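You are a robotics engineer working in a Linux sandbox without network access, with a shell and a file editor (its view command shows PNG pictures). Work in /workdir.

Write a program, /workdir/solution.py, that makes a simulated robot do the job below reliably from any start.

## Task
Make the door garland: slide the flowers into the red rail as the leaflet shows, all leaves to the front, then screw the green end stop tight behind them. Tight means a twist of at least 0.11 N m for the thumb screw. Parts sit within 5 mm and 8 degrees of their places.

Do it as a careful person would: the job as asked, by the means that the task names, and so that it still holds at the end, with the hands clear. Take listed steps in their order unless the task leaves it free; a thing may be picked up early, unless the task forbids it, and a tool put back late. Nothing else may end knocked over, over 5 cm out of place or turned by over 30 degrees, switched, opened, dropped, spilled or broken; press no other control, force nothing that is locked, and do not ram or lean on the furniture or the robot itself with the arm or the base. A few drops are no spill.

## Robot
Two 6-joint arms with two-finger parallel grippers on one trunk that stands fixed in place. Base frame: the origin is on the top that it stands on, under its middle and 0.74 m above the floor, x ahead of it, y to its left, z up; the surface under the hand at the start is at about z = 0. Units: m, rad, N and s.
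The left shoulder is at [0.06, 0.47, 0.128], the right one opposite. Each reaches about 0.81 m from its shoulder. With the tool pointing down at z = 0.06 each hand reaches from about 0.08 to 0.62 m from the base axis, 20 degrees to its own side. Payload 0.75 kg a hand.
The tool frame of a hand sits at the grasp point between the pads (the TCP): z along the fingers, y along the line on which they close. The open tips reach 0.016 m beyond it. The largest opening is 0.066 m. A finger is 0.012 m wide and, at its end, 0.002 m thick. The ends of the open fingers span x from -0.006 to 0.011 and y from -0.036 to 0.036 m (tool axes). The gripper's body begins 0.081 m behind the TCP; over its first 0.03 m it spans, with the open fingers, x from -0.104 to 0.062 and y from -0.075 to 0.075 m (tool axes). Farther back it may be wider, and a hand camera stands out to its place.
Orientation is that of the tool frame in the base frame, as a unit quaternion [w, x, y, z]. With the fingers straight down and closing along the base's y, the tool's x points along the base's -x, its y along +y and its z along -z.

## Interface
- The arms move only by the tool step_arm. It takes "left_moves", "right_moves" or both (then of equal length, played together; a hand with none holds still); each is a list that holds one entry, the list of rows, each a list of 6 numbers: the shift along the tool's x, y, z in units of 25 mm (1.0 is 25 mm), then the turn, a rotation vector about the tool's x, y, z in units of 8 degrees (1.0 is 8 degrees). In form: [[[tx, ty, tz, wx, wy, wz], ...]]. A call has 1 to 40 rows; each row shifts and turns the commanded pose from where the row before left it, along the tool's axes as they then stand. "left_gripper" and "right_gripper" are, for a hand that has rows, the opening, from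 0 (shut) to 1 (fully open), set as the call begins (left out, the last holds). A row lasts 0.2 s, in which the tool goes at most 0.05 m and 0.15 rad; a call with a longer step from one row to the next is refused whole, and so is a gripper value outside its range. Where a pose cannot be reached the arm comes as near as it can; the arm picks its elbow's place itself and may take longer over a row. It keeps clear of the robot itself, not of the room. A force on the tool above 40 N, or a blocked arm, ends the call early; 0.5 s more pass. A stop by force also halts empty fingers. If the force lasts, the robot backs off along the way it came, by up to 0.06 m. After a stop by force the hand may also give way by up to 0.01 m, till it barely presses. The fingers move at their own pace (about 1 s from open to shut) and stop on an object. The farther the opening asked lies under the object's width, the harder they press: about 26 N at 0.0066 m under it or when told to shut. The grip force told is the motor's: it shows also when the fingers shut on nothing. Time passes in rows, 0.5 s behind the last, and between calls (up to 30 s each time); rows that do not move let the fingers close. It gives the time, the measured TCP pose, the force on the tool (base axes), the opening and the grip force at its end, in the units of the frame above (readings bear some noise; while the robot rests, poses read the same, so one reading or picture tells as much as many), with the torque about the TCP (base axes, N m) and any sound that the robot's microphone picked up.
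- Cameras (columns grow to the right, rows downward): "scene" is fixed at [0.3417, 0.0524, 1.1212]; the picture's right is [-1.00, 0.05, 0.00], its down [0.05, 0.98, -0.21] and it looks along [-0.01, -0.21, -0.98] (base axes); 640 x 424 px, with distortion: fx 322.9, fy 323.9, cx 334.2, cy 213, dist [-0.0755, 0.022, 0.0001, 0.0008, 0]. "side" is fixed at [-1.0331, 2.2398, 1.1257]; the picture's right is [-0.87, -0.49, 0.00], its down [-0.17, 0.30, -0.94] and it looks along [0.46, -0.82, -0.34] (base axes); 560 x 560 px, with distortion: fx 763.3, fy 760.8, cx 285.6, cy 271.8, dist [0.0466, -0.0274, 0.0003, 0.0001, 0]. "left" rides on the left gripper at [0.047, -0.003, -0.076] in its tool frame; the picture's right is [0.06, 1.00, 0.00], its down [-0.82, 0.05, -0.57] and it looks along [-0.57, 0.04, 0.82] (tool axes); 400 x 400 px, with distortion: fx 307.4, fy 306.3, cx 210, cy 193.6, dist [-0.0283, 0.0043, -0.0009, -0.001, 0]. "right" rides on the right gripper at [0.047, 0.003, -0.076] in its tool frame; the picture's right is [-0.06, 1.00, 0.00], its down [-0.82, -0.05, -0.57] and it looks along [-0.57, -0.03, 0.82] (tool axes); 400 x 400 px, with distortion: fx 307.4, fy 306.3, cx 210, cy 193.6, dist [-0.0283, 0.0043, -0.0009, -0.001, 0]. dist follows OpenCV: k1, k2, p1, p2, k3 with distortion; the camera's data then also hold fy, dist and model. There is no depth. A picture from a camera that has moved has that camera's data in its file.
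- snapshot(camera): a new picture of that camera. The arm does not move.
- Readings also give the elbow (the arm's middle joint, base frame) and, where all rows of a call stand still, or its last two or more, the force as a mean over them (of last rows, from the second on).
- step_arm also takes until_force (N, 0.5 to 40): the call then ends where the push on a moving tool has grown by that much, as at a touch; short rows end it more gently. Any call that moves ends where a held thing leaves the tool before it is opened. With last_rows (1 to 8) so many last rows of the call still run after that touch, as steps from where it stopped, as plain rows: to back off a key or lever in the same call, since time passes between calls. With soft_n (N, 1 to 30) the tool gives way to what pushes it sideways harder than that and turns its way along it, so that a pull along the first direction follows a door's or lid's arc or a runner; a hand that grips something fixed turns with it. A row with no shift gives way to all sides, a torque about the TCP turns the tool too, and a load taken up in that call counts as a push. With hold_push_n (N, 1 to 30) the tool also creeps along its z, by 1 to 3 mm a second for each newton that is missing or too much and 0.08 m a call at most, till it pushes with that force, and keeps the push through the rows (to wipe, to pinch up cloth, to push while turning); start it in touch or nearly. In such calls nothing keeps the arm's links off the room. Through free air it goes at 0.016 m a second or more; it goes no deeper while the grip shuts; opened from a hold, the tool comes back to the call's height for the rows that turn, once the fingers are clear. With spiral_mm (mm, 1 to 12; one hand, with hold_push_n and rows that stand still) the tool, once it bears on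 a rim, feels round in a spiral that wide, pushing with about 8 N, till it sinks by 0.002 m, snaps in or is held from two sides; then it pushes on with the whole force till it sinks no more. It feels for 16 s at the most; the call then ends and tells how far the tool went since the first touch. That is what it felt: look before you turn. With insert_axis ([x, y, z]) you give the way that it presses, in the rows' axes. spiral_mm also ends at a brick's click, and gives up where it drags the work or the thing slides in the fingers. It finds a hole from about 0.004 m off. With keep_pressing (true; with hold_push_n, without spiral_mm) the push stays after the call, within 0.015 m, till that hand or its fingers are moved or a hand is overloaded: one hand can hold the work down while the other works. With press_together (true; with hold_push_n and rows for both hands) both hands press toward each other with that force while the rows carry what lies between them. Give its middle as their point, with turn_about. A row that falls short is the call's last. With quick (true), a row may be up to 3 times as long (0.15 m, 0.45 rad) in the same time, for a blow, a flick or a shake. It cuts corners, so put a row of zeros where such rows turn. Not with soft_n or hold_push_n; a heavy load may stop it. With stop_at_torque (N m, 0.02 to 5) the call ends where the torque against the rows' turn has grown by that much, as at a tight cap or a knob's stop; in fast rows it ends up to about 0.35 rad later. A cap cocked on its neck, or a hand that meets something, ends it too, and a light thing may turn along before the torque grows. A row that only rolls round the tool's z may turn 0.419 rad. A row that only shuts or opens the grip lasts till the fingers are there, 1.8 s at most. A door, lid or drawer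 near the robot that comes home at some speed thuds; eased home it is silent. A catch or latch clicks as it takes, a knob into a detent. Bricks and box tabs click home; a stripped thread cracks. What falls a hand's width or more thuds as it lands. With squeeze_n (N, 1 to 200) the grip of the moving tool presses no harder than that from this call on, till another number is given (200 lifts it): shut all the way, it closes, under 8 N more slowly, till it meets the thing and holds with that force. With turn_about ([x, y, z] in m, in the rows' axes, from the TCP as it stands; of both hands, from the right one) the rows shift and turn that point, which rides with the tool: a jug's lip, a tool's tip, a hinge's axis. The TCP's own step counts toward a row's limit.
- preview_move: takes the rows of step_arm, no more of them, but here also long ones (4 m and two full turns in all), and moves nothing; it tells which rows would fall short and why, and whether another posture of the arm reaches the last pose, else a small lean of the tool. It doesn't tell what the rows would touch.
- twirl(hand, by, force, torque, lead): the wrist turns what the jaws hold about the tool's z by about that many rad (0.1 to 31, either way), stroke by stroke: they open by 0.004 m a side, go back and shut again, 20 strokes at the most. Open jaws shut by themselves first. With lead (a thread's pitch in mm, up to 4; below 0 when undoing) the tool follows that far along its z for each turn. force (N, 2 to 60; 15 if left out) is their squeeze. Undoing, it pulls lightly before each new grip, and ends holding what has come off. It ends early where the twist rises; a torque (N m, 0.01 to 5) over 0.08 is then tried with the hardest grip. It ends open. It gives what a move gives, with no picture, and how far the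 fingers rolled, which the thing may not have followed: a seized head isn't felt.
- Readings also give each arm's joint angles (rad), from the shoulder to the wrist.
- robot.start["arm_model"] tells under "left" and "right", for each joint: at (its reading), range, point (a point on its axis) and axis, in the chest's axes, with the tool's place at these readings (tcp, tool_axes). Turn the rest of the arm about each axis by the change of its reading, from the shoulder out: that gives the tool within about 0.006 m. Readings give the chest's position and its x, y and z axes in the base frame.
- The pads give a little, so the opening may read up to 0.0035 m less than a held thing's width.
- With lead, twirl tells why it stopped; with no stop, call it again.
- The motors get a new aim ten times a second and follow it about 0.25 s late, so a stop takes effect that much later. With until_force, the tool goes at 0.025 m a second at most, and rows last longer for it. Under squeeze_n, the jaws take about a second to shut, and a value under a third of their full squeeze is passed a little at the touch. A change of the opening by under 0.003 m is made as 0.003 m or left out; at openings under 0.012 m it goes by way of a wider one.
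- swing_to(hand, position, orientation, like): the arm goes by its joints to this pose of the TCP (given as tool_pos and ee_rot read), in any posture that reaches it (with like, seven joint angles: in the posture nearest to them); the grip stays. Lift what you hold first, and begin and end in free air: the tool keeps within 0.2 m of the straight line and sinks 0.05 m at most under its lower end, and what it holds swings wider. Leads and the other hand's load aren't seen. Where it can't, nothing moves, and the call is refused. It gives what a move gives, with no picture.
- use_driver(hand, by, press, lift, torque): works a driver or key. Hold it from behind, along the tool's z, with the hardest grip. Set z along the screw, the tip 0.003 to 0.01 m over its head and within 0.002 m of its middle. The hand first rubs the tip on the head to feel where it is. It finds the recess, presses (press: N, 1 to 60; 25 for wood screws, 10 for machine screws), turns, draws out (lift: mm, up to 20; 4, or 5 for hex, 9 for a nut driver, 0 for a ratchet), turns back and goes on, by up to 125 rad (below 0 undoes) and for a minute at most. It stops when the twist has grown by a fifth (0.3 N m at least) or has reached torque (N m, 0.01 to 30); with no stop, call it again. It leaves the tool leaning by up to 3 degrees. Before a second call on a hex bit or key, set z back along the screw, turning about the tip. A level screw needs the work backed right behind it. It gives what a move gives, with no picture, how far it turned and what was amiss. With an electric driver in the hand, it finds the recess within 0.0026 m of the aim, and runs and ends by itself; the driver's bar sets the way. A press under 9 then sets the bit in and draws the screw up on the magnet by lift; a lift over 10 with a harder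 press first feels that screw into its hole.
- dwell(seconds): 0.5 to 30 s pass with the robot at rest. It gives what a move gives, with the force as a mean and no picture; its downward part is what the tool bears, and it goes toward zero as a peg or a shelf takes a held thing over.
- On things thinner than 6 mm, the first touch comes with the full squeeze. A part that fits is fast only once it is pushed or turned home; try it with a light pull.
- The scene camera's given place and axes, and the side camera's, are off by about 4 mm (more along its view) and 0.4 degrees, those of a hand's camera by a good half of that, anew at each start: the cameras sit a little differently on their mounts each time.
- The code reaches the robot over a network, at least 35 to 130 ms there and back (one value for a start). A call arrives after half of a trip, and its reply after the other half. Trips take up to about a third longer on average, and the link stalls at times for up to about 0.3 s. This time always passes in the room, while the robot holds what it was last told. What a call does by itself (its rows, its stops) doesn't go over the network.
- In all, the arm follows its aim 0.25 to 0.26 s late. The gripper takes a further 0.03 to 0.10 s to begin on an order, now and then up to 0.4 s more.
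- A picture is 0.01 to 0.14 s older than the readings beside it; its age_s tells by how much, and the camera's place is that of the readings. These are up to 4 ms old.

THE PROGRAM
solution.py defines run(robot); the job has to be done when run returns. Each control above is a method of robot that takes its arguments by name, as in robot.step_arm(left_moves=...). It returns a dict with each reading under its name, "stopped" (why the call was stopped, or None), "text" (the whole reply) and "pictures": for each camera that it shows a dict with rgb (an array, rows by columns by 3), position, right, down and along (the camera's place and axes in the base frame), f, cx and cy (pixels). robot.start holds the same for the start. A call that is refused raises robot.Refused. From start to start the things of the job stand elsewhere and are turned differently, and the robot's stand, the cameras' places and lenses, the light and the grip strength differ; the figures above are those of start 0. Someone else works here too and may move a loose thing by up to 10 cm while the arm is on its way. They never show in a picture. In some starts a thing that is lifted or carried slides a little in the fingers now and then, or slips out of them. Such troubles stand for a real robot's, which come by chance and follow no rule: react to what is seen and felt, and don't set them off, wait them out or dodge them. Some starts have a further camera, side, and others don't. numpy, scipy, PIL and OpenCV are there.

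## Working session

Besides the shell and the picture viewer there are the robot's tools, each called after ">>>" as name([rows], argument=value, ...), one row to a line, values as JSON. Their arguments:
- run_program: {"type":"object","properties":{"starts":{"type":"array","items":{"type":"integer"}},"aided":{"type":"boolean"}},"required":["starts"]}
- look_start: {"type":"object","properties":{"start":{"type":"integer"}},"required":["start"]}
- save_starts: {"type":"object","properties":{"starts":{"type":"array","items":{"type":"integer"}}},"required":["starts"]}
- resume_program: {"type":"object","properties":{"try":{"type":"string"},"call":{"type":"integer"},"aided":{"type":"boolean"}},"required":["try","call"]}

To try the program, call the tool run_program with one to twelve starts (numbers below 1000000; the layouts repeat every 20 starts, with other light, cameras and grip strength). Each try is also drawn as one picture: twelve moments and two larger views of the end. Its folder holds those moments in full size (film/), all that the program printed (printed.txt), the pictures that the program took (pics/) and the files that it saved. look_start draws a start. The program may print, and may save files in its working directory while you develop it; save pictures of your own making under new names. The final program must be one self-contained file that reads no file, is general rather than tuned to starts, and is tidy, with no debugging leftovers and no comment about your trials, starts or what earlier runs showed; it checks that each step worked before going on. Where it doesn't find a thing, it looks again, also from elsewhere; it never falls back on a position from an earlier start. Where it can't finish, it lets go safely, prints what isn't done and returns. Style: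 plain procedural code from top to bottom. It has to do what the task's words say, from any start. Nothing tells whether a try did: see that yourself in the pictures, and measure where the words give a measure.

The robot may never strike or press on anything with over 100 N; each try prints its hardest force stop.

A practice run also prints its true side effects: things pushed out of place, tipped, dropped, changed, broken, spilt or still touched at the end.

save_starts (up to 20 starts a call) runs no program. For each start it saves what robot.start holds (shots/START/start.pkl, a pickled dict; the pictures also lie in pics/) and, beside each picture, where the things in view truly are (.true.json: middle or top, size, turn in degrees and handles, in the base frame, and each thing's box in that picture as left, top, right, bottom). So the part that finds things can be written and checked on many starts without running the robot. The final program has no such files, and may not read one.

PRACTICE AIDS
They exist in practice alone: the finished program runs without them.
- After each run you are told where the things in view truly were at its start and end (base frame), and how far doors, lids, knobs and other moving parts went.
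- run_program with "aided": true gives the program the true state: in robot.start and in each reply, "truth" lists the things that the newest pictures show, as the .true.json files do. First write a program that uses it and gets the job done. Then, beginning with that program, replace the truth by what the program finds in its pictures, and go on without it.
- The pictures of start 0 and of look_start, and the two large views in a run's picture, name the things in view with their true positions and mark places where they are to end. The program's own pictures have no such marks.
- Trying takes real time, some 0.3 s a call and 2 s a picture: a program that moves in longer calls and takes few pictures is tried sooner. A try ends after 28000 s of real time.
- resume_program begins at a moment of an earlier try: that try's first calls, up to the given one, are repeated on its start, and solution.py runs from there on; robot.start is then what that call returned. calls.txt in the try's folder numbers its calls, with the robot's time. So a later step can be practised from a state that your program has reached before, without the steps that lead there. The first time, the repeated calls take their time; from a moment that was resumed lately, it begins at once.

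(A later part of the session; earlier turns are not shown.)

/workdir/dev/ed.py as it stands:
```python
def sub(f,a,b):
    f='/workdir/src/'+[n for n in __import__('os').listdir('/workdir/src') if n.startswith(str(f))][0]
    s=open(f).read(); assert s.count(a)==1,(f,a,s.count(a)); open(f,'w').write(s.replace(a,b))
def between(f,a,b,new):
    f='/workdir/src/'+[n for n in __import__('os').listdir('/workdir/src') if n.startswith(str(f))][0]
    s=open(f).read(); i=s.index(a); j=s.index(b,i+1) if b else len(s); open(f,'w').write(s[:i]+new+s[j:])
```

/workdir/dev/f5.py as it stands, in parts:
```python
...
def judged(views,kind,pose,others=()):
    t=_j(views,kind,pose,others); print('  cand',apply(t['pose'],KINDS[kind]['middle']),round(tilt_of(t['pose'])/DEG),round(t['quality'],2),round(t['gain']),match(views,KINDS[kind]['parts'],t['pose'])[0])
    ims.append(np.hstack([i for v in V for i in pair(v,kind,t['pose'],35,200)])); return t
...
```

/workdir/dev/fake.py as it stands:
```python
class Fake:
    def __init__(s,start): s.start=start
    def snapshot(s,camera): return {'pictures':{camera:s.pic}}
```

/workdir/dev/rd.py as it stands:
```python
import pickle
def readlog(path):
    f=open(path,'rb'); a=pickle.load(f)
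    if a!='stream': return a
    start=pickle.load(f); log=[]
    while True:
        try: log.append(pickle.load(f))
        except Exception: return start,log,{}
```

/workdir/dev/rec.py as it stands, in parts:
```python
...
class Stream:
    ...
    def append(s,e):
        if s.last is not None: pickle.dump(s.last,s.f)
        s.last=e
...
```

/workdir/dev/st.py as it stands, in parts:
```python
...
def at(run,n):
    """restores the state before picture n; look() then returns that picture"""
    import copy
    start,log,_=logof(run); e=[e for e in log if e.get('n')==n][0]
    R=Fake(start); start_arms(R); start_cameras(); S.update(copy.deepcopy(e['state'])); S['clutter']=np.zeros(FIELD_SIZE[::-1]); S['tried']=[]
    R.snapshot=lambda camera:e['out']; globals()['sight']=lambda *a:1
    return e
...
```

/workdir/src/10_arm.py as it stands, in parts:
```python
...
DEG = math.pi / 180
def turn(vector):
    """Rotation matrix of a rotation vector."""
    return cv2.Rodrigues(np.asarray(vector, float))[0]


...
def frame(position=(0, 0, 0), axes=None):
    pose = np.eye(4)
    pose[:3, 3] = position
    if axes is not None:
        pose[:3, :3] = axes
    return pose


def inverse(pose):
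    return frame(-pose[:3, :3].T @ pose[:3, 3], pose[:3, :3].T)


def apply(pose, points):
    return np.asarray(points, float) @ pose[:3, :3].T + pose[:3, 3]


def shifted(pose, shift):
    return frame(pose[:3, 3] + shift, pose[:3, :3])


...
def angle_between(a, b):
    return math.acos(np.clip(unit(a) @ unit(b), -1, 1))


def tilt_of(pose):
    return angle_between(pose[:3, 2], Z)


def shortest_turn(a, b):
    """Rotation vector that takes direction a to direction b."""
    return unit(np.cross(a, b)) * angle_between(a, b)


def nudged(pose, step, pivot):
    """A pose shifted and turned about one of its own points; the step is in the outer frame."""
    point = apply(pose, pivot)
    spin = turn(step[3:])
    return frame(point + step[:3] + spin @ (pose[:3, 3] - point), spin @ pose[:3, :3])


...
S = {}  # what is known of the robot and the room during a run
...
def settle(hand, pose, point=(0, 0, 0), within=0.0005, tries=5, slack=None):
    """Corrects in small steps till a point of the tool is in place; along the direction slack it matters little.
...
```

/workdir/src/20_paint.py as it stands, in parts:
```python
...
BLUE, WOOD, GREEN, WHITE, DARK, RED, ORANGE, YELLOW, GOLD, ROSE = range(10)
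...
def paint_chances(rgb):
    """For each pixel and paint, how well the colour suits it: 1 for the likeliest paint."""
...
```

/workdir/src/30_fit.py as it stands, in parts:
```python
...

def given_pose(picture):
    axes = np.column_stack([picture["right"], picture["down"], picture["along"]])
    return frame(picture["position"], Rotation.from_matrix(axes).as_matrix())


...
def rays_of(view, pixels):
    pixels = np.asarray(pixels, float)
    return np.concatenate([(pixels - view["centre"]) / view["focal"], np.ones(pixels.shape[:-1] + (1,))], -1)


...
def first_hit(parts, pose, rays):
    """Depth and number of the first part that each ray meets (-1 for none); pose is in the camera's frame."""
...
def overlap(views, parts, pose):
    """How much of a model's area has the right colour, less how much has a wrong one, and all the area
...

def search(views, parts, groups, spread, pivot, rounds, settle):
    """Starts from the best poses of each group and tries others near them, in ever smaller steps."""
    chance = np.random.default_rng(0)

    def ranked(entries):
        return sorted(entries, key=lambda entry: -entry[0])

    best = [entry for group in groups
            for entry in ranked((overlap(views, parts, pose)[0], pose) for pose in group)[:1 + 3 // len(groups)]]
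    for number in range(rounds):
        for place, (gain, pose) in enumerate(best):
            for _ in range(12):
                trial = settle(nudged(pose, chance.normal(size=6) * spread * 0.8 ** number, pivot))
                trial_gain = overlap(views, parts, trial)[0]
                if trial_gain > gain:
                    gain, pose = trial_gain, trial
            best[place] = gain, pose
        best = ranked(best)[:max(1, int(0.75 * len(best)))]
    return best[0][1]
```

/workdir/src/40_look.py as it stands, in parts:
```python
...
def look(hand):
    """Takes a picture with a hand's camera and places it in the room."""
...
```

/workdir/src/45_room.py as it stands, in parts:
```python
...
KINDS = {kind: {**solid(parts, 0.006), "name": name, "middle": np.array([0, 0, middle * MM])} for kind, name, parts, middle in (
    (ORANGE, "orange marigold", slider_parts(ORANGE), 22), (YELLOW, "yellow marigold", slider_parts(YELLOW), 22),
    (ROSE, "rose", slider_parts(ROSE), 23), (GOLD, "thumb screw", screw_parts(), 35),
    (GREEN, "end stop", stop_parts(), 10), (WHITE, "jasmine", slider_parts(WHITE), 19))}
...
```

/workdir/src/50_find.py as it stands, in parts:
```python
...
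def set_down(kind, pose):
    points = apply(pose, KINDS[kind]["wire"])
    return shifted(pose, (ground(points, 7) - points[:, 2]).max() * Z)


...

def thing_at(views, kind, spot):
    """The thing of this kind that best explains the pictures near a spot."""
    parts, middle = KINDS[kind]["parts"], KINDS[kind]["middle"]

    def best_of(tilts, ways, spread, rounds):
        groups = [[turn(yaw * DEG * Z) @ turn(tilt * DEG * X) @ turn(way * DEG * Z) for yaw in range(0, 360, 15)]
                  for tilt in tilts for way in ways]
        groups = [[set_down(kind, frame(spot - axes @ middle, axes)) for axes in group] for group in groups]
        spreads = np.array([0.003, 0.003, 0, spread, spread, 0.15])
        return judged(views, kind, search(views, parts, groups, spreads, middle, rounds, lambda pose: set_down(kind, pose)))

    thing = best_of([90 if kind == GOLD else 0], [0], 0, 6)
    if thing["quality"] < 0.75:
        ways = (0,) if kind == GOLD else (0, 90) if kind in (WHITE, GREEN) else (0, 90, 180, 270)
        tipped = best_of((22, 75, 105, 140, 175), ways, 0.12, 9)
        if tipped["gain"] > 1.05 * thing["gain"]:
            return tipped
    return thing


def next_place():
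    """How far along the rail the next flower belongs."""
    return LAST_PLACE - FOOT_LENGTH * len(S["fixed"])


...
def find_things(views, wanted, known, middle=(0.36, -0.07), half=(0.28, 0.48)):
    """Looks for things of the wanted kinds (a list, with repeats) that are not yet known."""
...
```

```bash
cd /workdir && cat src/80_job.py; cat dev/rec.py dev/t_full.py dev/b1.py dev/sm.py
```

```text
# ---------------------------------------------------------------- the job

TWIST = 0.2  # N m, with a margin over the 0.11 that counts as tight


def rail_in(view):
    """The rail's frame as a picture shows it; the rail has a little play in its blocks."""
    others = placed_models(S["loose"] + S["fixed"] + load_in(view)) + [(BOARD_PARTS[2:], S["board"])]
    spread = [0.001, 0.001, 0.0003, 0.001, 0.001, 0.004]
    pose, found, _ = fit([view], RAIL_PARTS, S["board"], spread, reaches=(5, 3, 3), spacing=3, others=others)
    LOG('rail', found=found, at=step_between(S["board"], pose, np.zeros(3)))
    return pose if found > 0.4 else S["board"]


def bay_poses(kind):
    """The poses of a thing, in the rail's frame, at which it is to be let go."""
    if kind == GOLD:
        return [frame([0, 0, RAIL_FLOOR], turn(yaw * DEG * Z)) for yaw in ALL_ROUND]
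    place = [0, -0.0005 if kind == GREEN else 0.002, RAIL_FLOOR]
    return [frame(place, turn(yaw * Z)) for yaw in ([0, math.pi] if kind in (WHITE, GREEN) else [0])]


def stands_in_rail(thing, first, last):
    """Whether a flower or the stop stands square on the rail's floor, between two places along it."""
    pose = inverse(S["rail"]) @ thing["pose"]
    x, y, z = pose[:3, 3]
    square = abs(pose[0, 0]) if thing["kind"] in (WHITE, GREEN) else pose[0, 0]
    return (first < y < last and abs(x) < 0.002 and abs(z - RAIL_FLOOR) < 0.0025
            and square > math.cos(5 * DEG) and tilt_of(pose) < 5 * DEG)


def is_seated(thing):
    """Whether a flower stands in the rail, the stop over the screw hole, or the screw in the stop."""
    if thing["kind"] == GOLD:
        x, y, z = apply(inverse(S["rail"]), thing["pose"][:3, 3])
        upright = tilt_of(thing["pose"]) < 10 * DEG
        return upright and math.hypot(x, y) < 0.004 and z < RAIL_FLOOR + 0.006 and not thing.get("spins idly")
    return stands_in_rail(thing, -0.0035, 0.0035) if thing["kind"] == GREEN else stands_in_rail(thing, -0.005, 0.36)


def hover_over_bay(goal, height):
    """Holds the load over its place till it sits still in the fingers. Returns the tool's pose for that place,
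    or None if the load has turned so far that the hand would not fit there."""
    held = S["held"]
    travel("right", shifted(S["board"] @ goal @ inverse(held["hold"]), (height + 0.014) * Z))
    for attempt in range(3):
        before = held["hold"]
        S["rail"] = rail_in(look_at_load("right"))
        change = step_between(before, held["hold"], np.zeros(3))
        pose = S["rail"] @ goal @ inverse(held["hold"])
        if visit("right", pose, held["width"], S["loose"] + S["fixed"])[0] == math.inf:
            return None
        if attempt and np.linalg.norm(change[:3]) < 0.001 and np.linalg.norm(change[3:]) < 2 * DEG:
            break
        go("right", [shifted(pose, (height + 0.003) * Z)], 0.05)
        settle("right", shifted(pose, height * Z), held["hold"][:3, 3], 0.0008, 3, Z)
    return pose


def find_stop(view):
    """Finds the end stop anew in the open end. If it has been upset, it has to be set in again."""
    stop, others = S["fixed"][-1], S["loose"] + S["fixed"][:-1] + load_in(view)
    free_pixels(view, others)
    if overlap([view], KINDS[GREEN]["parts"], stop["pose"])[1] < 200:
        return stop
    guesses = [stop["pose"]] + [S["rail"] @ frame([0, y * MM, RAIL_FLOOR]) for y in (2, -2, -6, -10)]
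    seen = max((judged([view], GREEN, guess, placed_models(others)) for guess in guesses), key=lambda seen: seen["quality"])
    LOG('stop', q=seen["quality"], gain=seen["gain"], at=(inverse(S["rail"]) @ seen["pose"])[:3, 3], tilt=tilt_of(seen["pose"]))
    if seen["quality"] < 0.5 or not stands_in_rail(seen, -0.012, 0.005):
        S["fixed"].pop()
        raise Setback("the end stop is out of its place")
    stop.update(seen)
    return stop


def lower_screw(goal):
    """Feels the held screw into the stop's hole and sets it on the thread; tells whether it went in.
    Where the tip lands on the stop instead, its height is known, and so its place along the line of sight."""
    held = S["held"]
    axes, tip = (S["rail"] @ goal @ inverse(held["hold"]))[:3, :3], held["hold"][:3, 3]

    def tip_at(place):
        return frame(place - axes @ tip, axes)

    def lower_to(height):
        return move("right", [shifted(tool("right"), (height - apply(tool("right"), tip)[2]) * Z)], 0.03)

    view = look("right")
    for _ in range(8):
        mouth = apply(find_stop(view)["pose"], STOP_HEIGHT * Z)
        go("right", [tip_at(mouth + 0.004 * Z)], 0.03)
        settle("right", tip_at(mouth + 0.002 * Z), tip, 0.0004, 6, Z)
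        stopped = lower_to(mouth[2] - 0.004)
        view = look("right")
        depth = mouth[2] - apply(view["tool"], tip)[2]
        LOG('touch', depth=depth, off=apply(view["tool"], tip) - mouth)
        if depth > 0.0024 and not stopped:
            thread = apply(S["rail"], RAIL_FLOOR * Z)
            go("right", [tip_at(thread + 0.006 * Z)], 0.03)
            settle("right", tip_at(thread + 0.004 * Z), tip, 0.0005, 4, Z)
            for _ in range(3):
                if apply(tool("right"), tip)[2] > thread[2] + 0.0002:
                    lower_to(thread[2] - 0.001)
            return True
        landed = on_level(view, seen_at(view, apply(view["tool"], tip)), mouth[2])
        tip = (tip + apply(inverse(view["tool"]), landed)) / 2
        go("right", [shifted(tool("right"), 0.012 * Z)], 0.04)
        before = held["hold"]
        view = look_at_load("right")
        if np.linalg.norm(held["hold"][:3, 3] - before[:3, 3]) > 0.0015:
            axes, tip = (S["rail"] @ goal @ inverse(held["hold"]))[:3, :3], held["hold"][:3, 3]
    return False


def seat(plan):
    """Takes the held thing to the open end of the rail and sets it in."""
    held, goal = S["held"], inverse(S["board"]) @ plan["goal"]
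    pose = hover_over_bay(goal, 0.024 if held["kind"] == GOLD else 0.011)
    if pose is None:
        return put_down("right")
    if held["kind"] == GOLD:
        expect(lower_screw(goal), "the screw did not go into its hole")
        held["thing"]["spins idly"] = False
    else:
        go("right", [shifted(pose, 0.007 * Z)], 0.03)
        settle("right", shifted(pose, 0.0055 * Z), held["hold"][:3, 3], tries=4, slack=Z)
        go("right", [shifted(pose, 0.0005 * Z)], 0.03)
    S["rail"] = rail_in(let_go("right"))


def follow_board(view):
    """The board lies loose. If it has been shifted, so has all that is on it."""
    pose, found, _ = fit([view], BOARD_PARTS[:2], S["board"], [0.02, 0.02, 1e-5, 1e-5, 1e-5, 0.05], reaches=(6, 4, 3))
    shift = pose @ inverse(S["board"])
    far = max(math.dist(apply(pose, corner), apply(S["board"], corner)) for corner in BOARD_PARTS[0]["points"])
    LOG('board', far=far, found=found)
    if found > 0.5 and far > 0.004:
        for thing in S["loose"] + S["fixed"]:
            if ground(thing["pose"][None, :3, 3])[0] > 0:
                thing["pose"] = shift @ thing["pose"]
        S["board"], S["rail"] = pose, shift @ S["rail"]


def next_step(kind):
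    """Does one step towards having a thing of this kind in the open end; returns the thing once it is there."""
    if S["stale"]:
        survey()
    view = overview()
    follow_board(view)
    check_places(view)
    mine = [thing for thing in S["loose"] if thing["kind"] == kind]
    expect(mine, f"no {KINDS[kind]['name']} was found")
    seated = [thing for thing in mine if is_under_lips(thing)] + [thing for thing in mine if is_seated(thing)]
    blocking = [thing for thing in S["loose"] if in_lane(thing["kind"], thing["pose"]) and not is_under_lips(thing)]
    goals = [S["board"] @ pose for pose in bay_poses(kind)]

    def effort(thing):
        cost, plan = plan_delivery(thing, goals)
        far = math.dist(thing["pose"][:3, 3], shoulder("right"))
        return cost + 5 * far + 3 * tilt_of(thing["pose"]) - 20 * any(thing is other for other in blocking), plan, thing

    _, plan, thing = (0, None, seated[0]) if seated else min(map(effort, mine), key=lambda entry: entry[0])
    blocking = [other for other in blocking if other is not thing]
    if blocking:
        relay(blocking[0])
    elif seated:
        return thing
    elif not plan:
        relay(thing)
    elif take(plan):
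        seat(plan)
    return None


def pusher_at(thing, y):
    """The pose of the nearly shut fingers behind a flower at this place along the rail."""
    pitch = -20 - 125 * max(0.0, y - 0.15)
    behind = 0.014 if thing["kind"] == WHITE else 0.0155
    return S["rail"] @ frame([0, y - behind, 0.028], down(90 * DEG, pitch * DEG)) @ frame([0.0016, 0, -TIP])


def push(thing, y, end):
    """Pushes a flower along the rail from y to end, draws back and looks where it has got to."""
    set_grip("right", 0.004, rest=0)
    start = pusher_at(thing, y - 0.012)
    travel("right", shifted(start, 0.02 * Z))
    go("right", [start], 0.05)
    settle("right", pusher_at(thing, y - 0.008), (0, 0, TIP), 0.001, 3, S["rail"][:3, 1])
    if end - y > 0.02:
        go("right", [pusher_at(thing, step) for step in np.linspace(y, end - 0.012, 2 + int((end - y) / 0.05))[1:]], 0.06)
    go("right", [pusher_at(thing, end - 0.003)], 0.03)
    settle("right", pusher_at(thing, end), (0, 0, TIP), 0.0012, 2)
    go("right", [shifted(pusher_at(thing, end - 0.012), 0.005 * Z), shifted(pusher_at(thing, end - 0.02), 0.035 * Z)], 0.08)
    set_grip("right", FULL_OPENING, rest=0)
    for back, up in ((0.02, 0.055), (0.05, 0.09)):
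        go("right", [shifted(pusher_at(thing, end - back), up * Z)], 0.03)
        view = look("right")
        S["rail"] = rail_in(view)
        seen = flower_in_rail([view], thing["kind"], max(y - 0.005, end - 0.06))
        if seen:
            return thing.update(seen)
    raise Setback("a flower did not slide along the rail")


def slide_home(thing):
    """Slides a flower under the lips and then as far as it goes; tells whether it got there."""
    end, more = next_place(), 0.0
    for _ in range(5):
        y = apply(inverse(S["rail"]), thing["pose"][:3, 3])[1]
        if y > end - 0.0015 - more:
            return True
        if y < 0.025 and end > 0.05:
            push(thing, y, 0.04)
        else:
            push(thing, y, end + more)
            more += 0.0007
    return False


def tighten(screw):
    """Turns the screw down stroke by stroke; tells whether it got tight. Fingers that slip round the knob would
    drag the light rail along, so they grip as hard as they can and a stroke ends where the twist is reached."""
    spot = apply(S["rail"], (RAIL_FLOOR + 0.032 + TIP) * Z)
    roll = readings_for("right", frame(spot, down(90 * DEG)))[5]
    pose = frame(spot, down(90 * DEG + roll + 2.6))
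    set_grip("right", 0.038, rest=0)
    travel("right", backed(pose, HOVER))
    arrive("right", pose, -Z, (0, 0, TIP))
    for _ in range(18):
        set_grip("right", 0, rest=5, squeeze_n=200)
        expect(abs(opening("right") - 0.0244) < 0.003, "the fingers missed the screw's knob")
        q = read_joints("right")
        stopped = follow("right", [q + [0, 0, 0, 0, 0, 0.06 * row] for row in range(1, 39)], touching=True, stop_at_torque=TWIST)
        tight = stopped and read_joints("right")[5] - q[5] < 0.3
        set_grip("right", 0.036, rest=3)
        expect(not stopped or "torque grew" in stopped, f"the right arm was stopped: {stopped}")
        if tight:
            break
        if read_joints("right")[5] > 0.3:
            go("right", [pose], 0.16)
        settle("right", frame(spot, tool("right")[:3, :3]), (0, 0, TIP), tries=4)
    go("right", [backed(tool("right"), HOVER)], 0.05)
    screw["spins idly"] = not tight
    return tight


def make_garland():
    """Gets one part after the other into its place for good, with a limited number of goes at each."""
    goes = [16] * len(STEPS) + [0]
    while goes[len(S["fixed"])]:
        goes[len(S["fixed"])] -= 1
        kind = STEPS[len(S["fixed"])]
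        try:
            thing = next_step(kind)
            if thing and (kind == GREEN or (tighten(thing) if kind == GOLD else slide_home(thing))):
                S["loose"] = [other for other in S["loose"] if other is not thing]
                S["fixed"].append(thing)
        except (Setback, S["robot"].Refused) as trouble:
            print("Looking again, since", trouble)
            recover()


def find_the_work():
    for hand in HANDS:
        move(hand, [PARK[hand]], 0.22)
    for _ in range(3):
        view = overview()
        S["board"] = S["rail"] = find_board(view)
        if S["board"] is not None:
            S["leaflet"] = find_leaflet(view)
            return True
    return False


def run(robot):
    start_arms(robot)
    start_cameras()
    S.update(loose=[], fixed=[], tried=[], held=None, stale=True, surveys=0, clutter=np.zeros(FIELD_SIZE[::-1]))
    if not find_the_work():
        print("Not done: the board with the rail was not found.")
        return
    make_garland()
    for hand in HANDS:
        move(hand, route(hand, PARK[hand], 0.2) or [lifted(tool(hand))], 0.2)
    left = [KINDS[kind]["name"] for kind in STEPS[len(S["fixed"]):]]
    print("Not done: " + ", ".join(left) if left else "The garland is made and its screw is tight.")
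import pickle,copy
class Stream:
    def __init__(s,start): s.f=open('log.pkl','wb'); pickle.dump('stream',s.f); pickle.dump(start,s.f); s.last=None
    def append(s,e):
        if s.last is not None: pickle.dump(s.last,s.f)
        s.last=e
    def __getitem__(s,i): return s.last
class Rec:
    """records every call"""
    def __init__(s,robot): s.r=robot; s.start=robot.start; s.log=Stream(robot.start); s.Refused=robot.Refused; s.n=0
    def __getattr__(s,name):
        f=getattr(s.r,name)
        def call(**kw):
            st=None
            if name=='snapshot' and 'board' in S:
                st=copy.deepcopy({k:S.get(k) for k in('errors','doubt','loose','fixed','held','rail','board','leaflet','wood')}); st['reply']={k:v for k,v in S['reply'].items() if k!='pictures'}
            out=f(**kw); s.n+=1; m=[k for k in kw if 'moves' in k]
            s.log.append(dict(call=name,n=s.n,kw={k:v for k,v in kw.items() if 'moves' not in k},out=dict(out),state=st,hand=m[0].split('_')[0] if m else kw.get('hand'),rows=len(kw[m[0]][0]) if m else '')); return out
        return call
def LOG(tag,**kw): S['robot'].log.append(dict(call='note',tag=tag,**kw))
def SAVE(): S['robot'].log.append(None); S['robot'].log.f.close()
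def _hook():
    g=globals(); _settle=g['settle']; _exp=g['expect']; _take=g['take']; _judged=g['judged']
    def settle(hand,*a,**k):
        n=S['robot'].n; m=_settle(hand,*a,**k); LOG('settle',calls=S['robot'].n-n,miss=np.round(m*[1e3,1e3,1e3,57,57,57],1)); return m
    def expect(c,t):
        if c is None or c is False or (not isinstance(c,(dict,list)) and not c) or (isinstance(c,(dict,list)) and not len(c)): LOG('SETBACK',why=t)
        _exp(c,t)
    def take(plan):
        t=plan['thing']; LOG('take',hand=plan['hand'],kind=t['kind'],at=np.round(t['pose'][:3,3],3),tilt=round(tilt_of(t['pose'])/DEG),b=round(plan['grasp']['pitch']/DEG),w=plan['grasp']['width'],to=np.round(plan['goal'][:3,3],3)); return _take(plan)
    _send=g['send_aims']
    def send_aims(hand,aims,**k):
        q0=read_joints(hand); a0=S['aim'][hand].copy(); w0=S['way'][hand].copy(); r=_send(hand,aims,**k)
        if aims: S['robot'].log[-1]['mv']=dict(q0=q0,a0=a0,w0=w0,a1=np.array(aims[-1]),q1=read_joints(hand),n=len(aims),fr=S['friction'][hand].copy())
        return r
    g.update(send_aims=send_aims,settle=settle,expect=expect,take=take)
_hook()
_run=run
def run(robot):
    try: _run(Rec(robot))
    finally: SAVE()
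exec(open('/workdir/dev/st.py').read())
import time
def LOG(*a,**k): pass
NAME={WHITE:'jasmine',GREEN:'stop',GOLD:'screw',ROSE:'rose',ORANGE:'marigold',YELLOW:'marigold'}
for run,ns in pickle.load(open('/workdir/dev/cases.pkl','rb')):
    V=[]
    for n in ns: e=at(run,n); V.append(look(e['kw']['camera']))
    aim=np.mean([apply(v['tool'],[-.02,0,.085]) for v in V],0)
    thing=min(S['loose'],key=lambda t:np.linalg.norm(apply(t['pose'],KINDS[t['kind']]['middle'])[:2]-aim[:2])); kind=thing['kind']; mid=apply(thing['pose'],KINDS[kind]['middle'])
    T=truth_near(e,NAME[kind],mid); t0=time.time(); r=find_things(V,[kind],others_than(thing),mid[:2],(.045,.045))
    print(run[:3],run[9:],ns[0],NAME[kind],'true',T and T['tilt'],'->',[(round(tilt_of(t['pose'])/DEG),round(float(t['quality']),2)) for t in r],round(time.time()-t0,1),'BAD' if not r or (T and abs(tilt_of(r[0]['pose'])/DEG-T['tilt'])>10) else '')
exec(open('/workdir/dev/rd.py').read())
# one-screen summary of logs
import pickle,sys,numpy as np,glob,os
for d in sorted(sum((glob.glob(f'/workdir/runs/{a}*') for a in sys.argv[1:] if a[0]!='-'),[])):
    if not os.path.exists(d+'/log.pkl'): continue
    start,log,_=readlog(d+'/log.pkl'); n=0; out=[]; N={}
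    for e in log:
        n=e.get('n',n)
        if e['call']!='note':
            if 'sound' in e['out'].get('text','') : out.append(f"{n}:SOUND({[l for l in e['out']['text'].split(chr(10)) if 'sound' in l][0][-30:]})")
            continue
        t=e['tag']
        if t=='take': out.append(f"{n}:{e['hand'][0]}{'.. GW   OYSR'[0:0]}{ {2:'G',3:'W',6:'O',7:'Y',8:'S',9:'R'}[e['kind']]}"+(f"t{e['tilt']}" if e['tilt']>3 else '')+(f"b{e['b']}" if e['b'] else '')+('' if e.get('direct',abs(e['to'][2]-.018)<.001) else '>'))
        elif t=='SETBACK': out.append(f"{n}:!!{e['why'][:45]}")
        elif t=='load' and (e['q']<.65 or abs(e['change'][:3]).max()>3 or abs(e['change'][3:]).max()>8): out.append(f"{n}:load{e['q']:.2f}{np.round(e['change']).astype(int).tolist()}".replace(' ',''))
        elif t=='inrail' and e['q']>0.2 and (e['q']<.55 or e['found']<.4 or e['gain']<220): out.append(f"{n}:rail q{e['q']:.2f} f{e['found']:.2f} g{e['gain']:.0f}")
        elif t=='board' and e['far']>.003: out.append(f"{n}:board{e['far']*1000:.1f}")
        elif t=='touch': out.append(f"{n}:touch{np.round(e['off']*1000,1).tolist()}".replace(' ',''))
        elif t=='rail':
            if e['found']<.5 or abs(e['at'][:3]).max()>.002: out.append(f"{n}:RAIL{e['found']:.2f}{np.round(e['at'][:3]*1e3).astype(int).tolist()}".replace(' ',''))
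        elif t=='stop': out.append(f"stop{e['q']:.2f}y{e['at'][1]*1e3:.0f}")
        elif t not in('load','inrail','board','settle','standing') : out.append(f"{n}:{t}"+''.join(f" {k}={np.round(v,3).tolist() if not isinstance(v,str) else v}" for k,v in e.items() if k not in('call','tag')))
    print(os.path.basename(d),n,' '.join(out))
```

```bash
cd /workdir && cat dev/st.py dev/b0.py dev/f5.py dev/ed.py dev/lv.py; ls runs; python dev/sm.py 016
```

```text
exec(open('/workdir/dev/rd.py').read())
exec(open('/workdir/dev/geo.py').read()); exec(open('/workdir/dev/fake.py').read())
_L={}
def bright(rgb,g=.7): return (255*(np.clip(rgb,0,255)/255.)**g).astype(np.uint8)[:,:,::-1].copy()
COL=np.array([(255,80,0),(90,140,190),(0,170,0),(255,255,255),(60,60,60),(200,0,255),(0,120,255),(0,200,160),(0,255,255),(0,0,255)],np.uint8)
def logof(run):
    if run not in _L: _L.clear(); _L[run]=readlog(f'/workdir/runs/{run}/log.pkl')
    return _L[run]
def at(run,n):
    """restores the state before picture n; look() then returns that picture"""
    import copy
    start,log,_=logof(run); e=[e for e in log if e.get('n')==n][0]
    R=Fake(start); start_arms(R); start_cameras(); S.update(copy.deepcopy(e['state'])); S['clutter']=np.zeros(FIELD_SIZE[::-1]); S['tried']=[]
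    R.snapshot=lambda camera:e['out']; globals()['sight']=lambda *a:1
    return e
def truth_near(e,name,p):
    T=[t for t in e['out'].get('truth') or [] if name in t['name']]
    return min(T,key=lambda t:np.linalg.norm(np.subtract(t['centre'],p))) if T else None
def zoom(v,im,p,mm=45,size=240,scale=1):
    px=seen_at(v,np.array(p))*scale; r=int(307/np.linalg.norm(p-v['pose'][:3,3])*mm/1000*scale)
    return cv2.resize(cv2.getRectSubPix(im,(2*r,2*r),tuple(px)),(size,size),interpolation=cv2.INTER_AREA)
def pair(v,kind,pose,mm=45,size=240):
    p=apply(pose,KINDS[kind]['middle'])
    return [zoom(v,draw(v,[(KINDS[kind]['parts'],pose)]),p,mm,size,2),zoom(v,COL[v['paints'].argmax(0)],p,mm,size)]
# collects close-look triples and surveys (raw entries) into dev/cases.pkl
exec(open('/workdir/dev/st.py').read())
cases=[]
for d in sorted(glob.glob('/workdir/runs/01[346-9]_start*')+glob.glob('/workdir/runs/02*_start*')):
    if not os.path.exists(d+'/log.pkl'): continue
    run=os.path.basename(d); start,log,_=logof(run); C=[e for e in log if e['call']!='note']; cur=[]
    prev=None
    for i,e in enumerate(C):
        if e['call']!='snapshot' or e['kw']['camera']=='scene' or not e['state']: continue
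        st=e['state']; p=e['out']['pictures'][e['kw']['camera']]
        if st['held'] or not st['loose']: cur=[]; continue
        far=C[i-1]['rows'] and sum(c['rows'] or 0 for c in C[i-2:i] if c['call']=='step_arm')>=14
        if cur and far and e['n']-cur[-1]['n']<=3 and all(c['call']!='snapshot' for c in C[cur[-1]['i']+1:i]): cur.append(dict(e,i=i))
        else: cur=[dict(e,i=i)]
        if len(cur)==4: cases.append((run,[c['n'] for c in cur[1:]])); cur=[]
print(len(cases),cases); pickle.dump(cases,open('/workdir/dev/cases.pkl','wb'))
exec(open('/workdir/dev/st.py').read())
def LOG(*a,**k): pass
run=sys.argv[1]; kind=int(sys.argv[2]); V=[]
for n in map(int,sys.argv[3:]): e=at(run,n); V.append(look(e['kw']['camera']))
thing=[t for t in S['loose'] if t['kind']==kind][-1]; mid=apply(thing['pose'],KINDS[kind]['middle']); print(mid,tilt_of(thing['pose'])/DEG,[ (t['centre'],t['tilt']) for t in e['out']['truth'] if np.linalg.norm(np.subtract(t['centre'],mid))<.06])
_j=judged; ims=[]
def judged(views,kind,pose,others=()):
    t=_j(views,kind,pose,others); print('  cand',apply(t['pose'],KINDS[kind]['middle']),round(tilt_of(t['pose'])/DEG),round(t['quality'],2),round(t['gain']),match(views,KINDS[kind]['parts'],t['pose'])[0])
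    ims.append(np.hstack([i for v in V for i in pair(v,kind,t['pose'],35,200)])); return t
r=find_things(V,[kind],others_than(thing),mid[:2],(.045,.045)); print(len(r))
if ims: cv2.imwrite('/workdir/v/m.png',np.vstack(ims[:4]))
def sub(f,a,b):
    f='/workdir/src/'+[n for n in __import__('os').listdir('/workdir/src') if n.startswith(str(f))][0]
    s=open(f).read(); assert s.count(a)==1,(f,a,s.count(a)); open(f,'w').write(s.replace(a,b))
def between(f,a,b,new):
    f='/workdir/src/'+[n for n in __import__('os').listdir('/workdir/src') if n.startswith(str(f))][0]
    s=open(f).read(); i=s.index(a); j=s.index(b,i+1) if b else len(s); open(f,'w').write(s[:i]+new+s[j:])
exec(open('/workdir/dev/rd.py').read())
# log viewer: lv.py run [text a b | pics n1 n2 ... | range a b]
import pickle,sys,re,cv2,numpy as np
start,log,X=readlog(f'/workdir/runs/{sys.argv[1]}/log.pkl'); mode=sys.argv[2]; A=[int(a) for a in sys.argv[3:]]
def grid(ims,cols):
    ims=ims+[ims[0]*0]*(-len(ims)%cols); return np.vstack([np.hstack(ims[i:i+cols]) for i in range(0,len(ims),cols)])
if mode=='text':
    n=0
    for e in log:
        n=e.get('n',n)
        if not A[0]<=n<=A[1]: continue
        if e['call']=='note': print('   #',e['tag'],{k:(np.round(v,4).tolist() if isinstance(v,(np.ndarray,float)) else v) for k,v in e.items() if k not in('call','tag')})
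        elif e['call']=='snapshot': print(n,'snap',e['kw']['camera'])
        else:
            o=e['out']; h=e.get('hand') or 'right'
            print(n,e['call'][:4],h[0],e.get('rows',''),*[f'{k[-7:]}={round(v,3)}' for k,v in e['kw'].items() if isinstance(v,(int,float))],o[h+'_tool_pos'],o[h+'_gripper_width'],o[h+'_finger_force'],o[h+'_contact_force'],o['stopped'] or '',o.get('sound',''))
else:
    E=[e for e in log if e['call']=='snapshot' and (e['n'] in A if mode=='pics' else A[0]<=e['n']<=A[1] and e['kw']['camera']!='scene')]; ims=[]
    size=400 if len(E)<=4 else 300 if len(E)<=10 else 240
    for e in E[:24]:
        im=cv2.resize((255*(e['out']['pictures'][e['kw']['camera']]['rgb'][:,:,::-1]/255.)**.75).astype(np.uint8),(size,size),interpolation=cv2.INTER_AREA); cv2.putText(im,str(e['n']),(3,16),0,.55,(0,255,255),2); ims.append(im)
    cv2.imwrite('/workdir/v/m.png',grid(ims,min(len(ims),{400:4,300:5,240:6}[size]))); print([e['n'] for e in E])
002_start0
003_start13
003_start2
004_start11
004_start17
004_start4
004_start8
005_start13
006_start20
006_start21
006_start22
006_start23
006_start25
006_start27
006_start32
006_start36
006_start38
006_start39
007_start23
007_start38
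007_start39
008_start39
009_start22
009_start39
010_start28
010_start39
011_start28
011_start39
012_start26
012_start28
012_start39
013_start26
013_start28
013_start39
014_start0
014_start1
014_start2
014_start3
014_start4
014_start5
015_start2
016_start10
016_start11
016_start12
016_start13
016_start2
016_start3
016_start7
016_start9
016_start10 674 31:rO 69:RAIL0.46[0,0,0] 70:rW 110:rY 158:rW 210:lR> 235:rR 282:lW> 308:rW 355:rYb25 404:lWb10> 431:rW 480:rO 513:RAIL0.32[0,0,0] 514:rG 543:rSb-30 stop0.87y2 566:touch[-1.1,-1.9,-5.3]
016_start11 745 31:rW> 54:rO 105:RAIL0.48[0,0,0] 106:rW 144:rY 189:rWb25 241:lR> 266:rR 315:rWb-30> 341:rW 387:lYb5> 414:rY 460:lW> 484:rW 526:rO 565:RAIL0.38[0,0,0] 566:rG 591:rSt90b90> 609:rSt91b-55 618:RAIL0.00[0,0,0] 623:RAIL0.00[0,0,0] stop0.86y-1 630:touch[-0.8,-1.2,-5.1] 642:RAIL0.00[0,0,0]
016_start12 729 31:rO 81:rW 130:rY 181:rWb-20 236:lR> 264:rR 309:RAIL0.49[0,0,0] 310:lW> 330:rW 371:rYb25 417:lWt179b125> 448:!!the jasmine is not where it was 478:rWt105b70> 504:board4.8 504:rW 525:board5.0 544:rO 577:RAIL0.38[0,0,0] 578:rG 600:rSt91b-50 613:RAIL0.00[0,0,0] stop0.82y-3 621:touch[0.2,0.5,-3.8] 628:RAIL0.33[0,0,0] 629:board4.0
016_start13 693 31:rW> 51:rO 60:rO 104:rW 149:rY 186:rW 234:lR> 259:rR 307:RAIL0.46[0,0,0] 308:rWb25 358:rail q0.79 f0.33 g382 361:rY 401:RAIL0.47[0,0,0] 412:RAIL0.49[1,0,0] 413:lW> 436:rW 489:rOb25 525:RAIL0.33[0,0,0] 526:rG 552:rSb-30 568:RAIL0.41[0,0,0] stop0.81y-2 578:touch[1.1,0.7,-3.8] 586:RAIL0.43[0,0,0]
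016_start2 823 31:rY> 53:rO 92:RAIL0.43[0,0,0] 93:lW> 116:rW 161:rail q0.51 f0.50 g228 162:rY 213:lW> 232:rW 283:lR> 308:rRb-5 352:lW> 378:rW 422:rYb20 465:rWt79b65> 491:rWt75b55> 517:rW 565:rO 601:RAIL0.39[1,0,0] 602:rG 631:rSt91b90> 655:rSt90b-50 668:!!the right arm was stopped: stopped in row 5 ( 699:rSt82b-45 710:RAIL0.00[0,0,0] stop0.83y-2 717:touch[0.2,-0.1,-3.2] 725:RAIL0.00[0,0,0]
016_start3 753 31:rOb10 75:RAIL0.41[0,0,0] 76:rWb30> 96:rW 141:rY 183:lW> 211:rW 262:lR> 279:load0.86[-4,-1,4,6,2,-1] 291:rR 343:lW> 369:rW 422:rYb15 470:rWt72b35> 483:load0.63[0,0,0,0,-1,-1] 492:rW 531:rOb5 569:RAIL0.34[0,0,0] 570:rG 596:rSt89b90> 621:rSt89b-50 634:RAIL0.00[0,0,0] stop0.80y-1 649:touch[0.1,-0.3,-3.8]
016_start7 695 31:rO 77:rW 118:rY 159:lWb5> 186:rW 230:lRb15> 252:rR 299:lW> 329:rW 380:rYb25 426:lWb5> 446:rW 500:rOt15b5 536:RAIL0.34[0,0,0] 537:rG 562:rSb-30 stop0.88y-2 588:touch[-0.8,-0.6,-5.5]
016_start9 759 31:rY> 59:rW> 80:rO 82:!!a thing is no longer where it was 113:rO 153:RAIL0.46[0,0,0] 154:rW 194:rY 239:rWb20 287:lRb10> 314:rR 359:lW> 387:rW 429:rY 476:lW> 502:rW 551:rO 591:RAIL0.40[0,0,0] 592:rG 616:rSt90b-50 627:RAIL0.00[0,0,0] 632:RAIL0.40[0,0,0] stop0.81y-1 637:touch[-0.6,-0.3,-4.1] 647:RAIL0.00[0,0,0]
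```

```bash
cd /workdir && python dev/b0.py && time python dev/b1.py; python dev/f5.py 016_start12 3 444 446 448
```

```text
14 [('013_start39', [421, 423, 425]), ('014_start1', [511, 513, 515]), ('014_start1', [521, 523, 525]), ('014_start1', [530, 532, 534]), ('014_start1', [565, 567, 569]), ('014_start4', [444, 446, 448]), ('014_start4', [645, 647, 649]), ('014_start5', [145, 147, 149]), ('016_start12', [444, 446, 448]), ('016_start12', [499, 501, 503]), ('016_start13', [55, 57, 59]), ('016_start2', [486, 488, 490]), ('016_start2', [512, 514, 516]), ('016_start2', [650, 652, 654])]
013 39 421 marigold true 16 -> [(16, 0.92)] 0.2 
014 1 511 marigold true 137 -> [(136, 0.93)] 1.2 
014 1 521 marigold true 137 -> [(136, 0.93)] 1.2 
014 1 530 marigold true 137 -> [(136, 0.91)] 1.2 
014 1 565 marigold true 0 -> [(0, 0.94)] 0.2 
014 4 444 jasmine true 88 -> [(89, 0.74)] 0.6 
014 4 645 screw true 18 -> [(18, 0.8)] 0.4 
014 5 145 marigold true 21 -> [(21, 0.92)] 0.2 
016 12 444 jasmine true 104 -> [(2, 0.53)] 0.6 BAD
016 12 499 jasmine true 0 -> [(0, 0.84)] 0.2 
016 13 55 marigold true 0 -> [(0, 0.53)] 1.4 
016 2 486 jasmine true 75 -> [(75, 0.7)] 0.6 
016 2 512 jasmine true 0 -> [(2, 0.83)] 0.2 
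016 2 650 screw true 90 -> [(90, 0.81)] 0.2 
[0.174 0.016 0.021] 87.685602638021 [([0.161, 0.004, 0.016], 104)]
  cand [0.17  0.015 0.021] 2 0.53 1790 0.5349420561864503
  cand [0.168 0.016 0.023] 7 0.54 1807 0.5382920652633959
1
real	0m11.011s
user	0m11.096s
sys	0m0.297s
```

View /workdir/v/m.png

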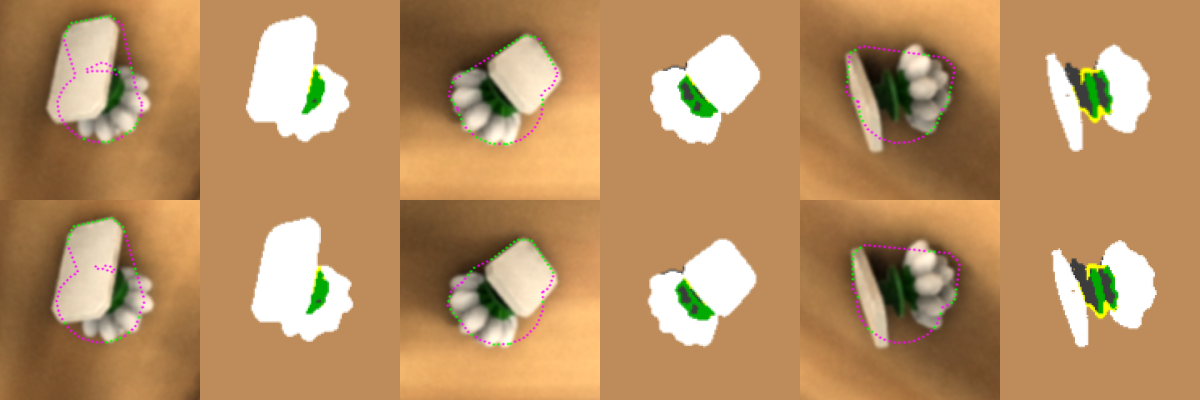

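```bash
cd /workdir && cat > dev/b2.py <<'EOF'
# synthetic benchmark of the pose search: resting poses rendered into real camera poses
exec(open('/workdir/dev/st.py').read())
import time
def LOG(*a,**k): pass
RGB={WOOD:(205,148,88),WHITE:(200,192,182),GREEN:(40,85,25),ORANGE:(150,35,8),YELLOW:(110,75,8),ROSE:(70,3,8),GOLD:(170,125,40),DARK:(25,25,25)}
V=[]
for n in (444,446,448): e=at('016_start12',n); V.append(look(e['kw']['camera']))
S['loose']=[];S['fixed']=[]
spot0=np.array([.168,.010,0])
def render(v,kind,pose,rng):
    c,r=np.meshgrid(np.arange(400.),np.arange(400.)); rays=rays_of(v,np.column_stack([c.ravel(),r.ravel()]))
    parts=KINDS[kind]['parts']; w=first_hit(parts,inverse(v['pose'])@pose,rays)[1]
    col=np.array([RGB[p['paint']] for p in parts]+[RGB[WOOD]],np.float32)
    rgb=cv2.GaussianBlur(col[w].reshape(400,400,3),(0,0),1.1)+rng.normal(size=(400,400,3)).astype(np.float32)*.7
    rgb=np.clip(rgb,0,255); u=dict(v); u['rgb']=rgb; u['paints']=paint_chances(rgb); u['plain']=np.max([cv2.erode(ch,np.ones((3,3))) for ch in u['paints']],axis=0); u['hiders']=[]; u.pop('open',None); return u
def rests(kind):
    pts=np.vstack([p['points'] for p in KINDS[kind]['parts']]); H=ConvexHull(pts); com=KINDS[kind]['middle']*(.8 if kind!=GOLD else 1); out=[]
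    for eq,f in zip(H.equations,H.simplices):
        n=eq[:3]; p=com-(com@n+eq[3])*n
        if (H.equations[:,:3]@p+H.equations[:,3]).max()<2e-4 and all(n@o<.985 for o in out): out.append(n)
    return out
rng=np.random.default_rng(1); N=int(sys.argv[1]); far=len(sys.argv)>2
for kind in (WHITE,ORANGE,GREEN,GOLD):
    R=rests(kind); bad=0; t=0; out=[]
    for i in range(N):
        n=R[i%len(R)]; ax=turn(rng.uniform(0,6.3)*Z)@(turn(shortest_turn(n,-Z)) if n[2]<.999 else turn(math.pi*X))
        pose=set_down(kind,frame(spot0+[*rng.uniform(-.01,.01,2),0]-ax@KINDS[kind]['middle'],ax))
        W=[dict(v,pose=shifted(v['pose'],(v['pose'][:3,3]-spot0)*1.3)) for v in V] if far else V
        U=[render(v,kind,pose,rng) for v in W]; t0=time.time(); r=find_things(U,[kind],[],spot0[:2],(.045,.045)); t+=time.time()-t0
        mid=KINDS[kind]['middle']
        ok=r and angle_between(r[0]['pose'][:3,2],pose[:3,2])<12*DEG and math.dist(apply(r[0]['pose'],mid),apply(pose,mid))<.004 and (kind==GOLD or (abs if kind in(WHITE,GREEN) else float)(r[0]['pose'][:3,0]@pose[:3,0])>.95)
        if not ok: bad+=1; out.append((round(tilt_of(pose)/DEG),r and (round(tilt_of(r[0]['pose'])/DEG),round(float(r[0]['quality']),2))))
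    print(KINDS[kind]['name'],len(R),'rests',sorted(round(angle_between(n,-Z)/DEG) for n in R) if kind!=GOLD else '','bad',bad,'/',N,f'{t/N:.1f}s',out)
EOF
time python dev/b2.py 40
```

```text
jasmine 58 rests [0, 80, 80, 98, 98, 98, 98, 103, 103, 106, 106, 106, 106, 107, 107, 107, 107, 122, 122, 122, 122, 122, 122, 122, 122, 122, 122, 122, 122, 122, 122, 122, 122, 143, 143, 143, 143, 143, 143, 143, 143, 143, 143, 143, 143, 143, 143, 143, 143, 163, 163, 163, 163, 163, 163, 163, 163, 180] bad 21 / 40 0.5s [(98, (98, 0.81)), (107, (107, 0.75)), (107, (107, 0.67)), (106, (106, 0.83)), (143, []), (122, (7, 0.62)), (122, []), (122, []), (122, (116, 0.77)), (143, (24, 0.48)), (122, (121, 0.75)), (122, []), (122, (31, 0.6)), (143, []), (143, []), (122, []), (143, []), (143, (18, 0.46)), (122, []), (122, (38, 0.55)), (143, [])]
orange marigold 43 rests [0, 66, 74, 74, 85, 85, 87, 87, 93, 95, 96, 97, 97, 106, 106, 106, 106, 106, 106, 106, 106, 108, 130, 130, 130, 130, 130, 130, 130, 130, 130, 130, 130, 130, 153, 153, 153, 153, 153, 153, 156, 161, 180] bad 1 / 40 1.1s [(87, [])]
end stop 6 rests [0, 90, 90, 90, 90, 180] bad 20 / 40 0.3s [(180, (0, 0.88)), (90, (98, 0.57)), (90, (90, 0.93)), (90, (96, 0.62)), (180, (0, 0.88)), (90, (90, 0.93)), (90, (89, 0.92)), (180, (0, 0.88)), (90, (90, 0.88)), (90, (90, 0.92)), (180, (0, 0.88)), (90, (90, 0.92)), (90, (90, 0.89)), (180, (0, 0.88)), (90, (0, 0.61)), (90, (90, 0.92)), (90, (90, 0.93)), (180, (0, 0.88)), (90, (90, 0.92)), (180, (0, 0.88))]
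thumb screw 34 rests  bad 0 / 40 0.1s []
real	1m36.975s
user	2m3.144s
sys	0m0.430s
```

```bash
cd /workdir && cat > /tmp/e.py <<'EOF'
exec(open('dev/ed.py').read())
between(30,'def search(',None,'''def search(views, parts, groups, spread, pivot, rounds, settle):
    """Starts from the best poses of each group and tries others near them, in ever smaller steps."""
    def ranked(entries):
        return sorted(entries, key=lambda entry: -entry[0])

    best = [entry for group in groups
            for entry in ranked((overlap(views, parts, pose)[0], pose) for pose in group)[:1 + 3 // len(groups)]]
    for number in range(rounds):
        for place, (gain, pose) in enumerate(best):
            for _ in range(12):
                trial = settle(nudged(pose, CHANCE.normal(size=6) * spread * 0.8 ** number, pivot))
                trial_gain = overlap(views, parts, trial)[0]
                if trial_gain > gain:
                    gain, pose = trial_gain, trial
            best[place] = gain, pose
        best = ranked(best)[:max(1, int(0.75 * len(best)))]
    return best[0][1]


''')
sub(30,'''def given_pose(picture):''','''CHANCE = np.random.default_rng(0)


def given_pose(picture):''')
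between(50,'def thing_at(','def next_place(','''def thing_at(views, kind, spot):
    """The thing of this kind that best explains the pictures near a spot: upright if that fits well, else any way up."""
    parts, middle = KINDS[kind]["parts"], KINDS[kind]["middle"]

    def best_of(tilts, ways, spread, rounds, scatter):
        groups = [[turn(yaw * DEG * Z) @ turn(tilt * DEG * X) @ turn(way * DEG * Z) for yaw in range(0, 360, 5 if scatter else 15)]
                  for tilt in tilts for way in ways]
        groups = [[set_down(kind, frame(spot + CHANCE.normal(size=3) * scatter - axes @ middle, axes)) for axes in group]
                  for group in groups]
        spreads = np.array([0.003, 0.003, 0, spread, spread, 0.15])
        return judged(views, kind, search(views, parts, groups, spreads, middle, rounds, lambda pose: set_down(kind, pose)))

    thing = best_of([90 if kind == GOLD else 0], [0], 0, 6, 0)
    for attempt in range(4):
        if thing["quality"] > 0.75 or (attempt and thing["gain"] < 200):
            break
        ways = np.array([0] if kind == GOLD else [0, 90] if kind in (WHITE, GREEN) else [0, 90, 180, 270]) + 45 * (attempt % 2)
        tipped = best_of((22, 75, 105, 140, 175), ways, 0.12, 9, 0.006 * bool(attempt))
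        if tipped["gain"] > 1.05 * thing["gain"]:
            thing = tipped
    return thing


''')
EOF
python /tmp/e.py; sed -i 's/for kind in (WHITE,ORANGE,GREEN,GOLD):/for kind in (WHITE,ORANGE):/; s/R=rests(kind);/R=rests(kind); R=[R[i] for i in rng.permutation(len(R))];/; s/,sorted(round(angle_between(n,-Z)\/DEG) for n in R) if kind!=GOLD else ..,/,/' dev/b2.py; time python dev/b2.py 40; python dev/b1.py | grep -c BAD
```

```text
jasmine 58 rests bad 6 / 40 1.0s [(122, (121, 0.82)), (122, (122, 0.8)), (122, (18, 0.54)), (122, []), (106, (106, 0.86)), (163, (37, 0.51))]
orange marigold 43 rests bad 0 / 40 1.1s []
1
real	1m33.468s
user	1m46.387s
sys	0m0.345s
```

```bash
cd /workdir && python dev/b1.py | grep -v ' $' ; python dev/f5.py 016_start12 3 444 446 448;  python dev/f5.py 016_start13 6 55 57 59
```

```text
016 12 444 jasmine true 104 -> [] 2.6 BAD
[0.174 0.016 0.021] 87.685602638021 [([0.161, 0.004, 0.016], 104)]
  cand [0.17  0.015 0.021] 3 0.53 1798 0.537896781365548
  cand [0.167 0.021 0.026] 21 0.47 1562 0.46704013859683285
  cand [0.17  0.016 0.022] 7 0.53 1788 0.5301952544666834
  cand [0.17  0.016 0.022] 5 0.53 1778 0.5283234709987518
  cand [0.171 0.015 0.019] 0 0.5 1737 0.5181250857638029
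1
[ 0.445 -0.162  0.034] 0.0009986633806271285 [([0.428, -0.137, 0.029], 0)]
  cand [ 0.45  -0.133  0.034] 0 0.52 8797 0.9385229807461984
  cand [ 0.45  -0.133  0.034] 0 0.53 8796 0.938808904198435
  cand [ 0.45  -0.133  0.034] 0 0.53 8795 0.9388030899112062
  cand [ 0.45  -0.133  0.034] 0 0.49 8653 0.9174621682124856
  cand [ 0.45  -0.133  0.034] 0 0.53 8795 0.938605282422941
1
```

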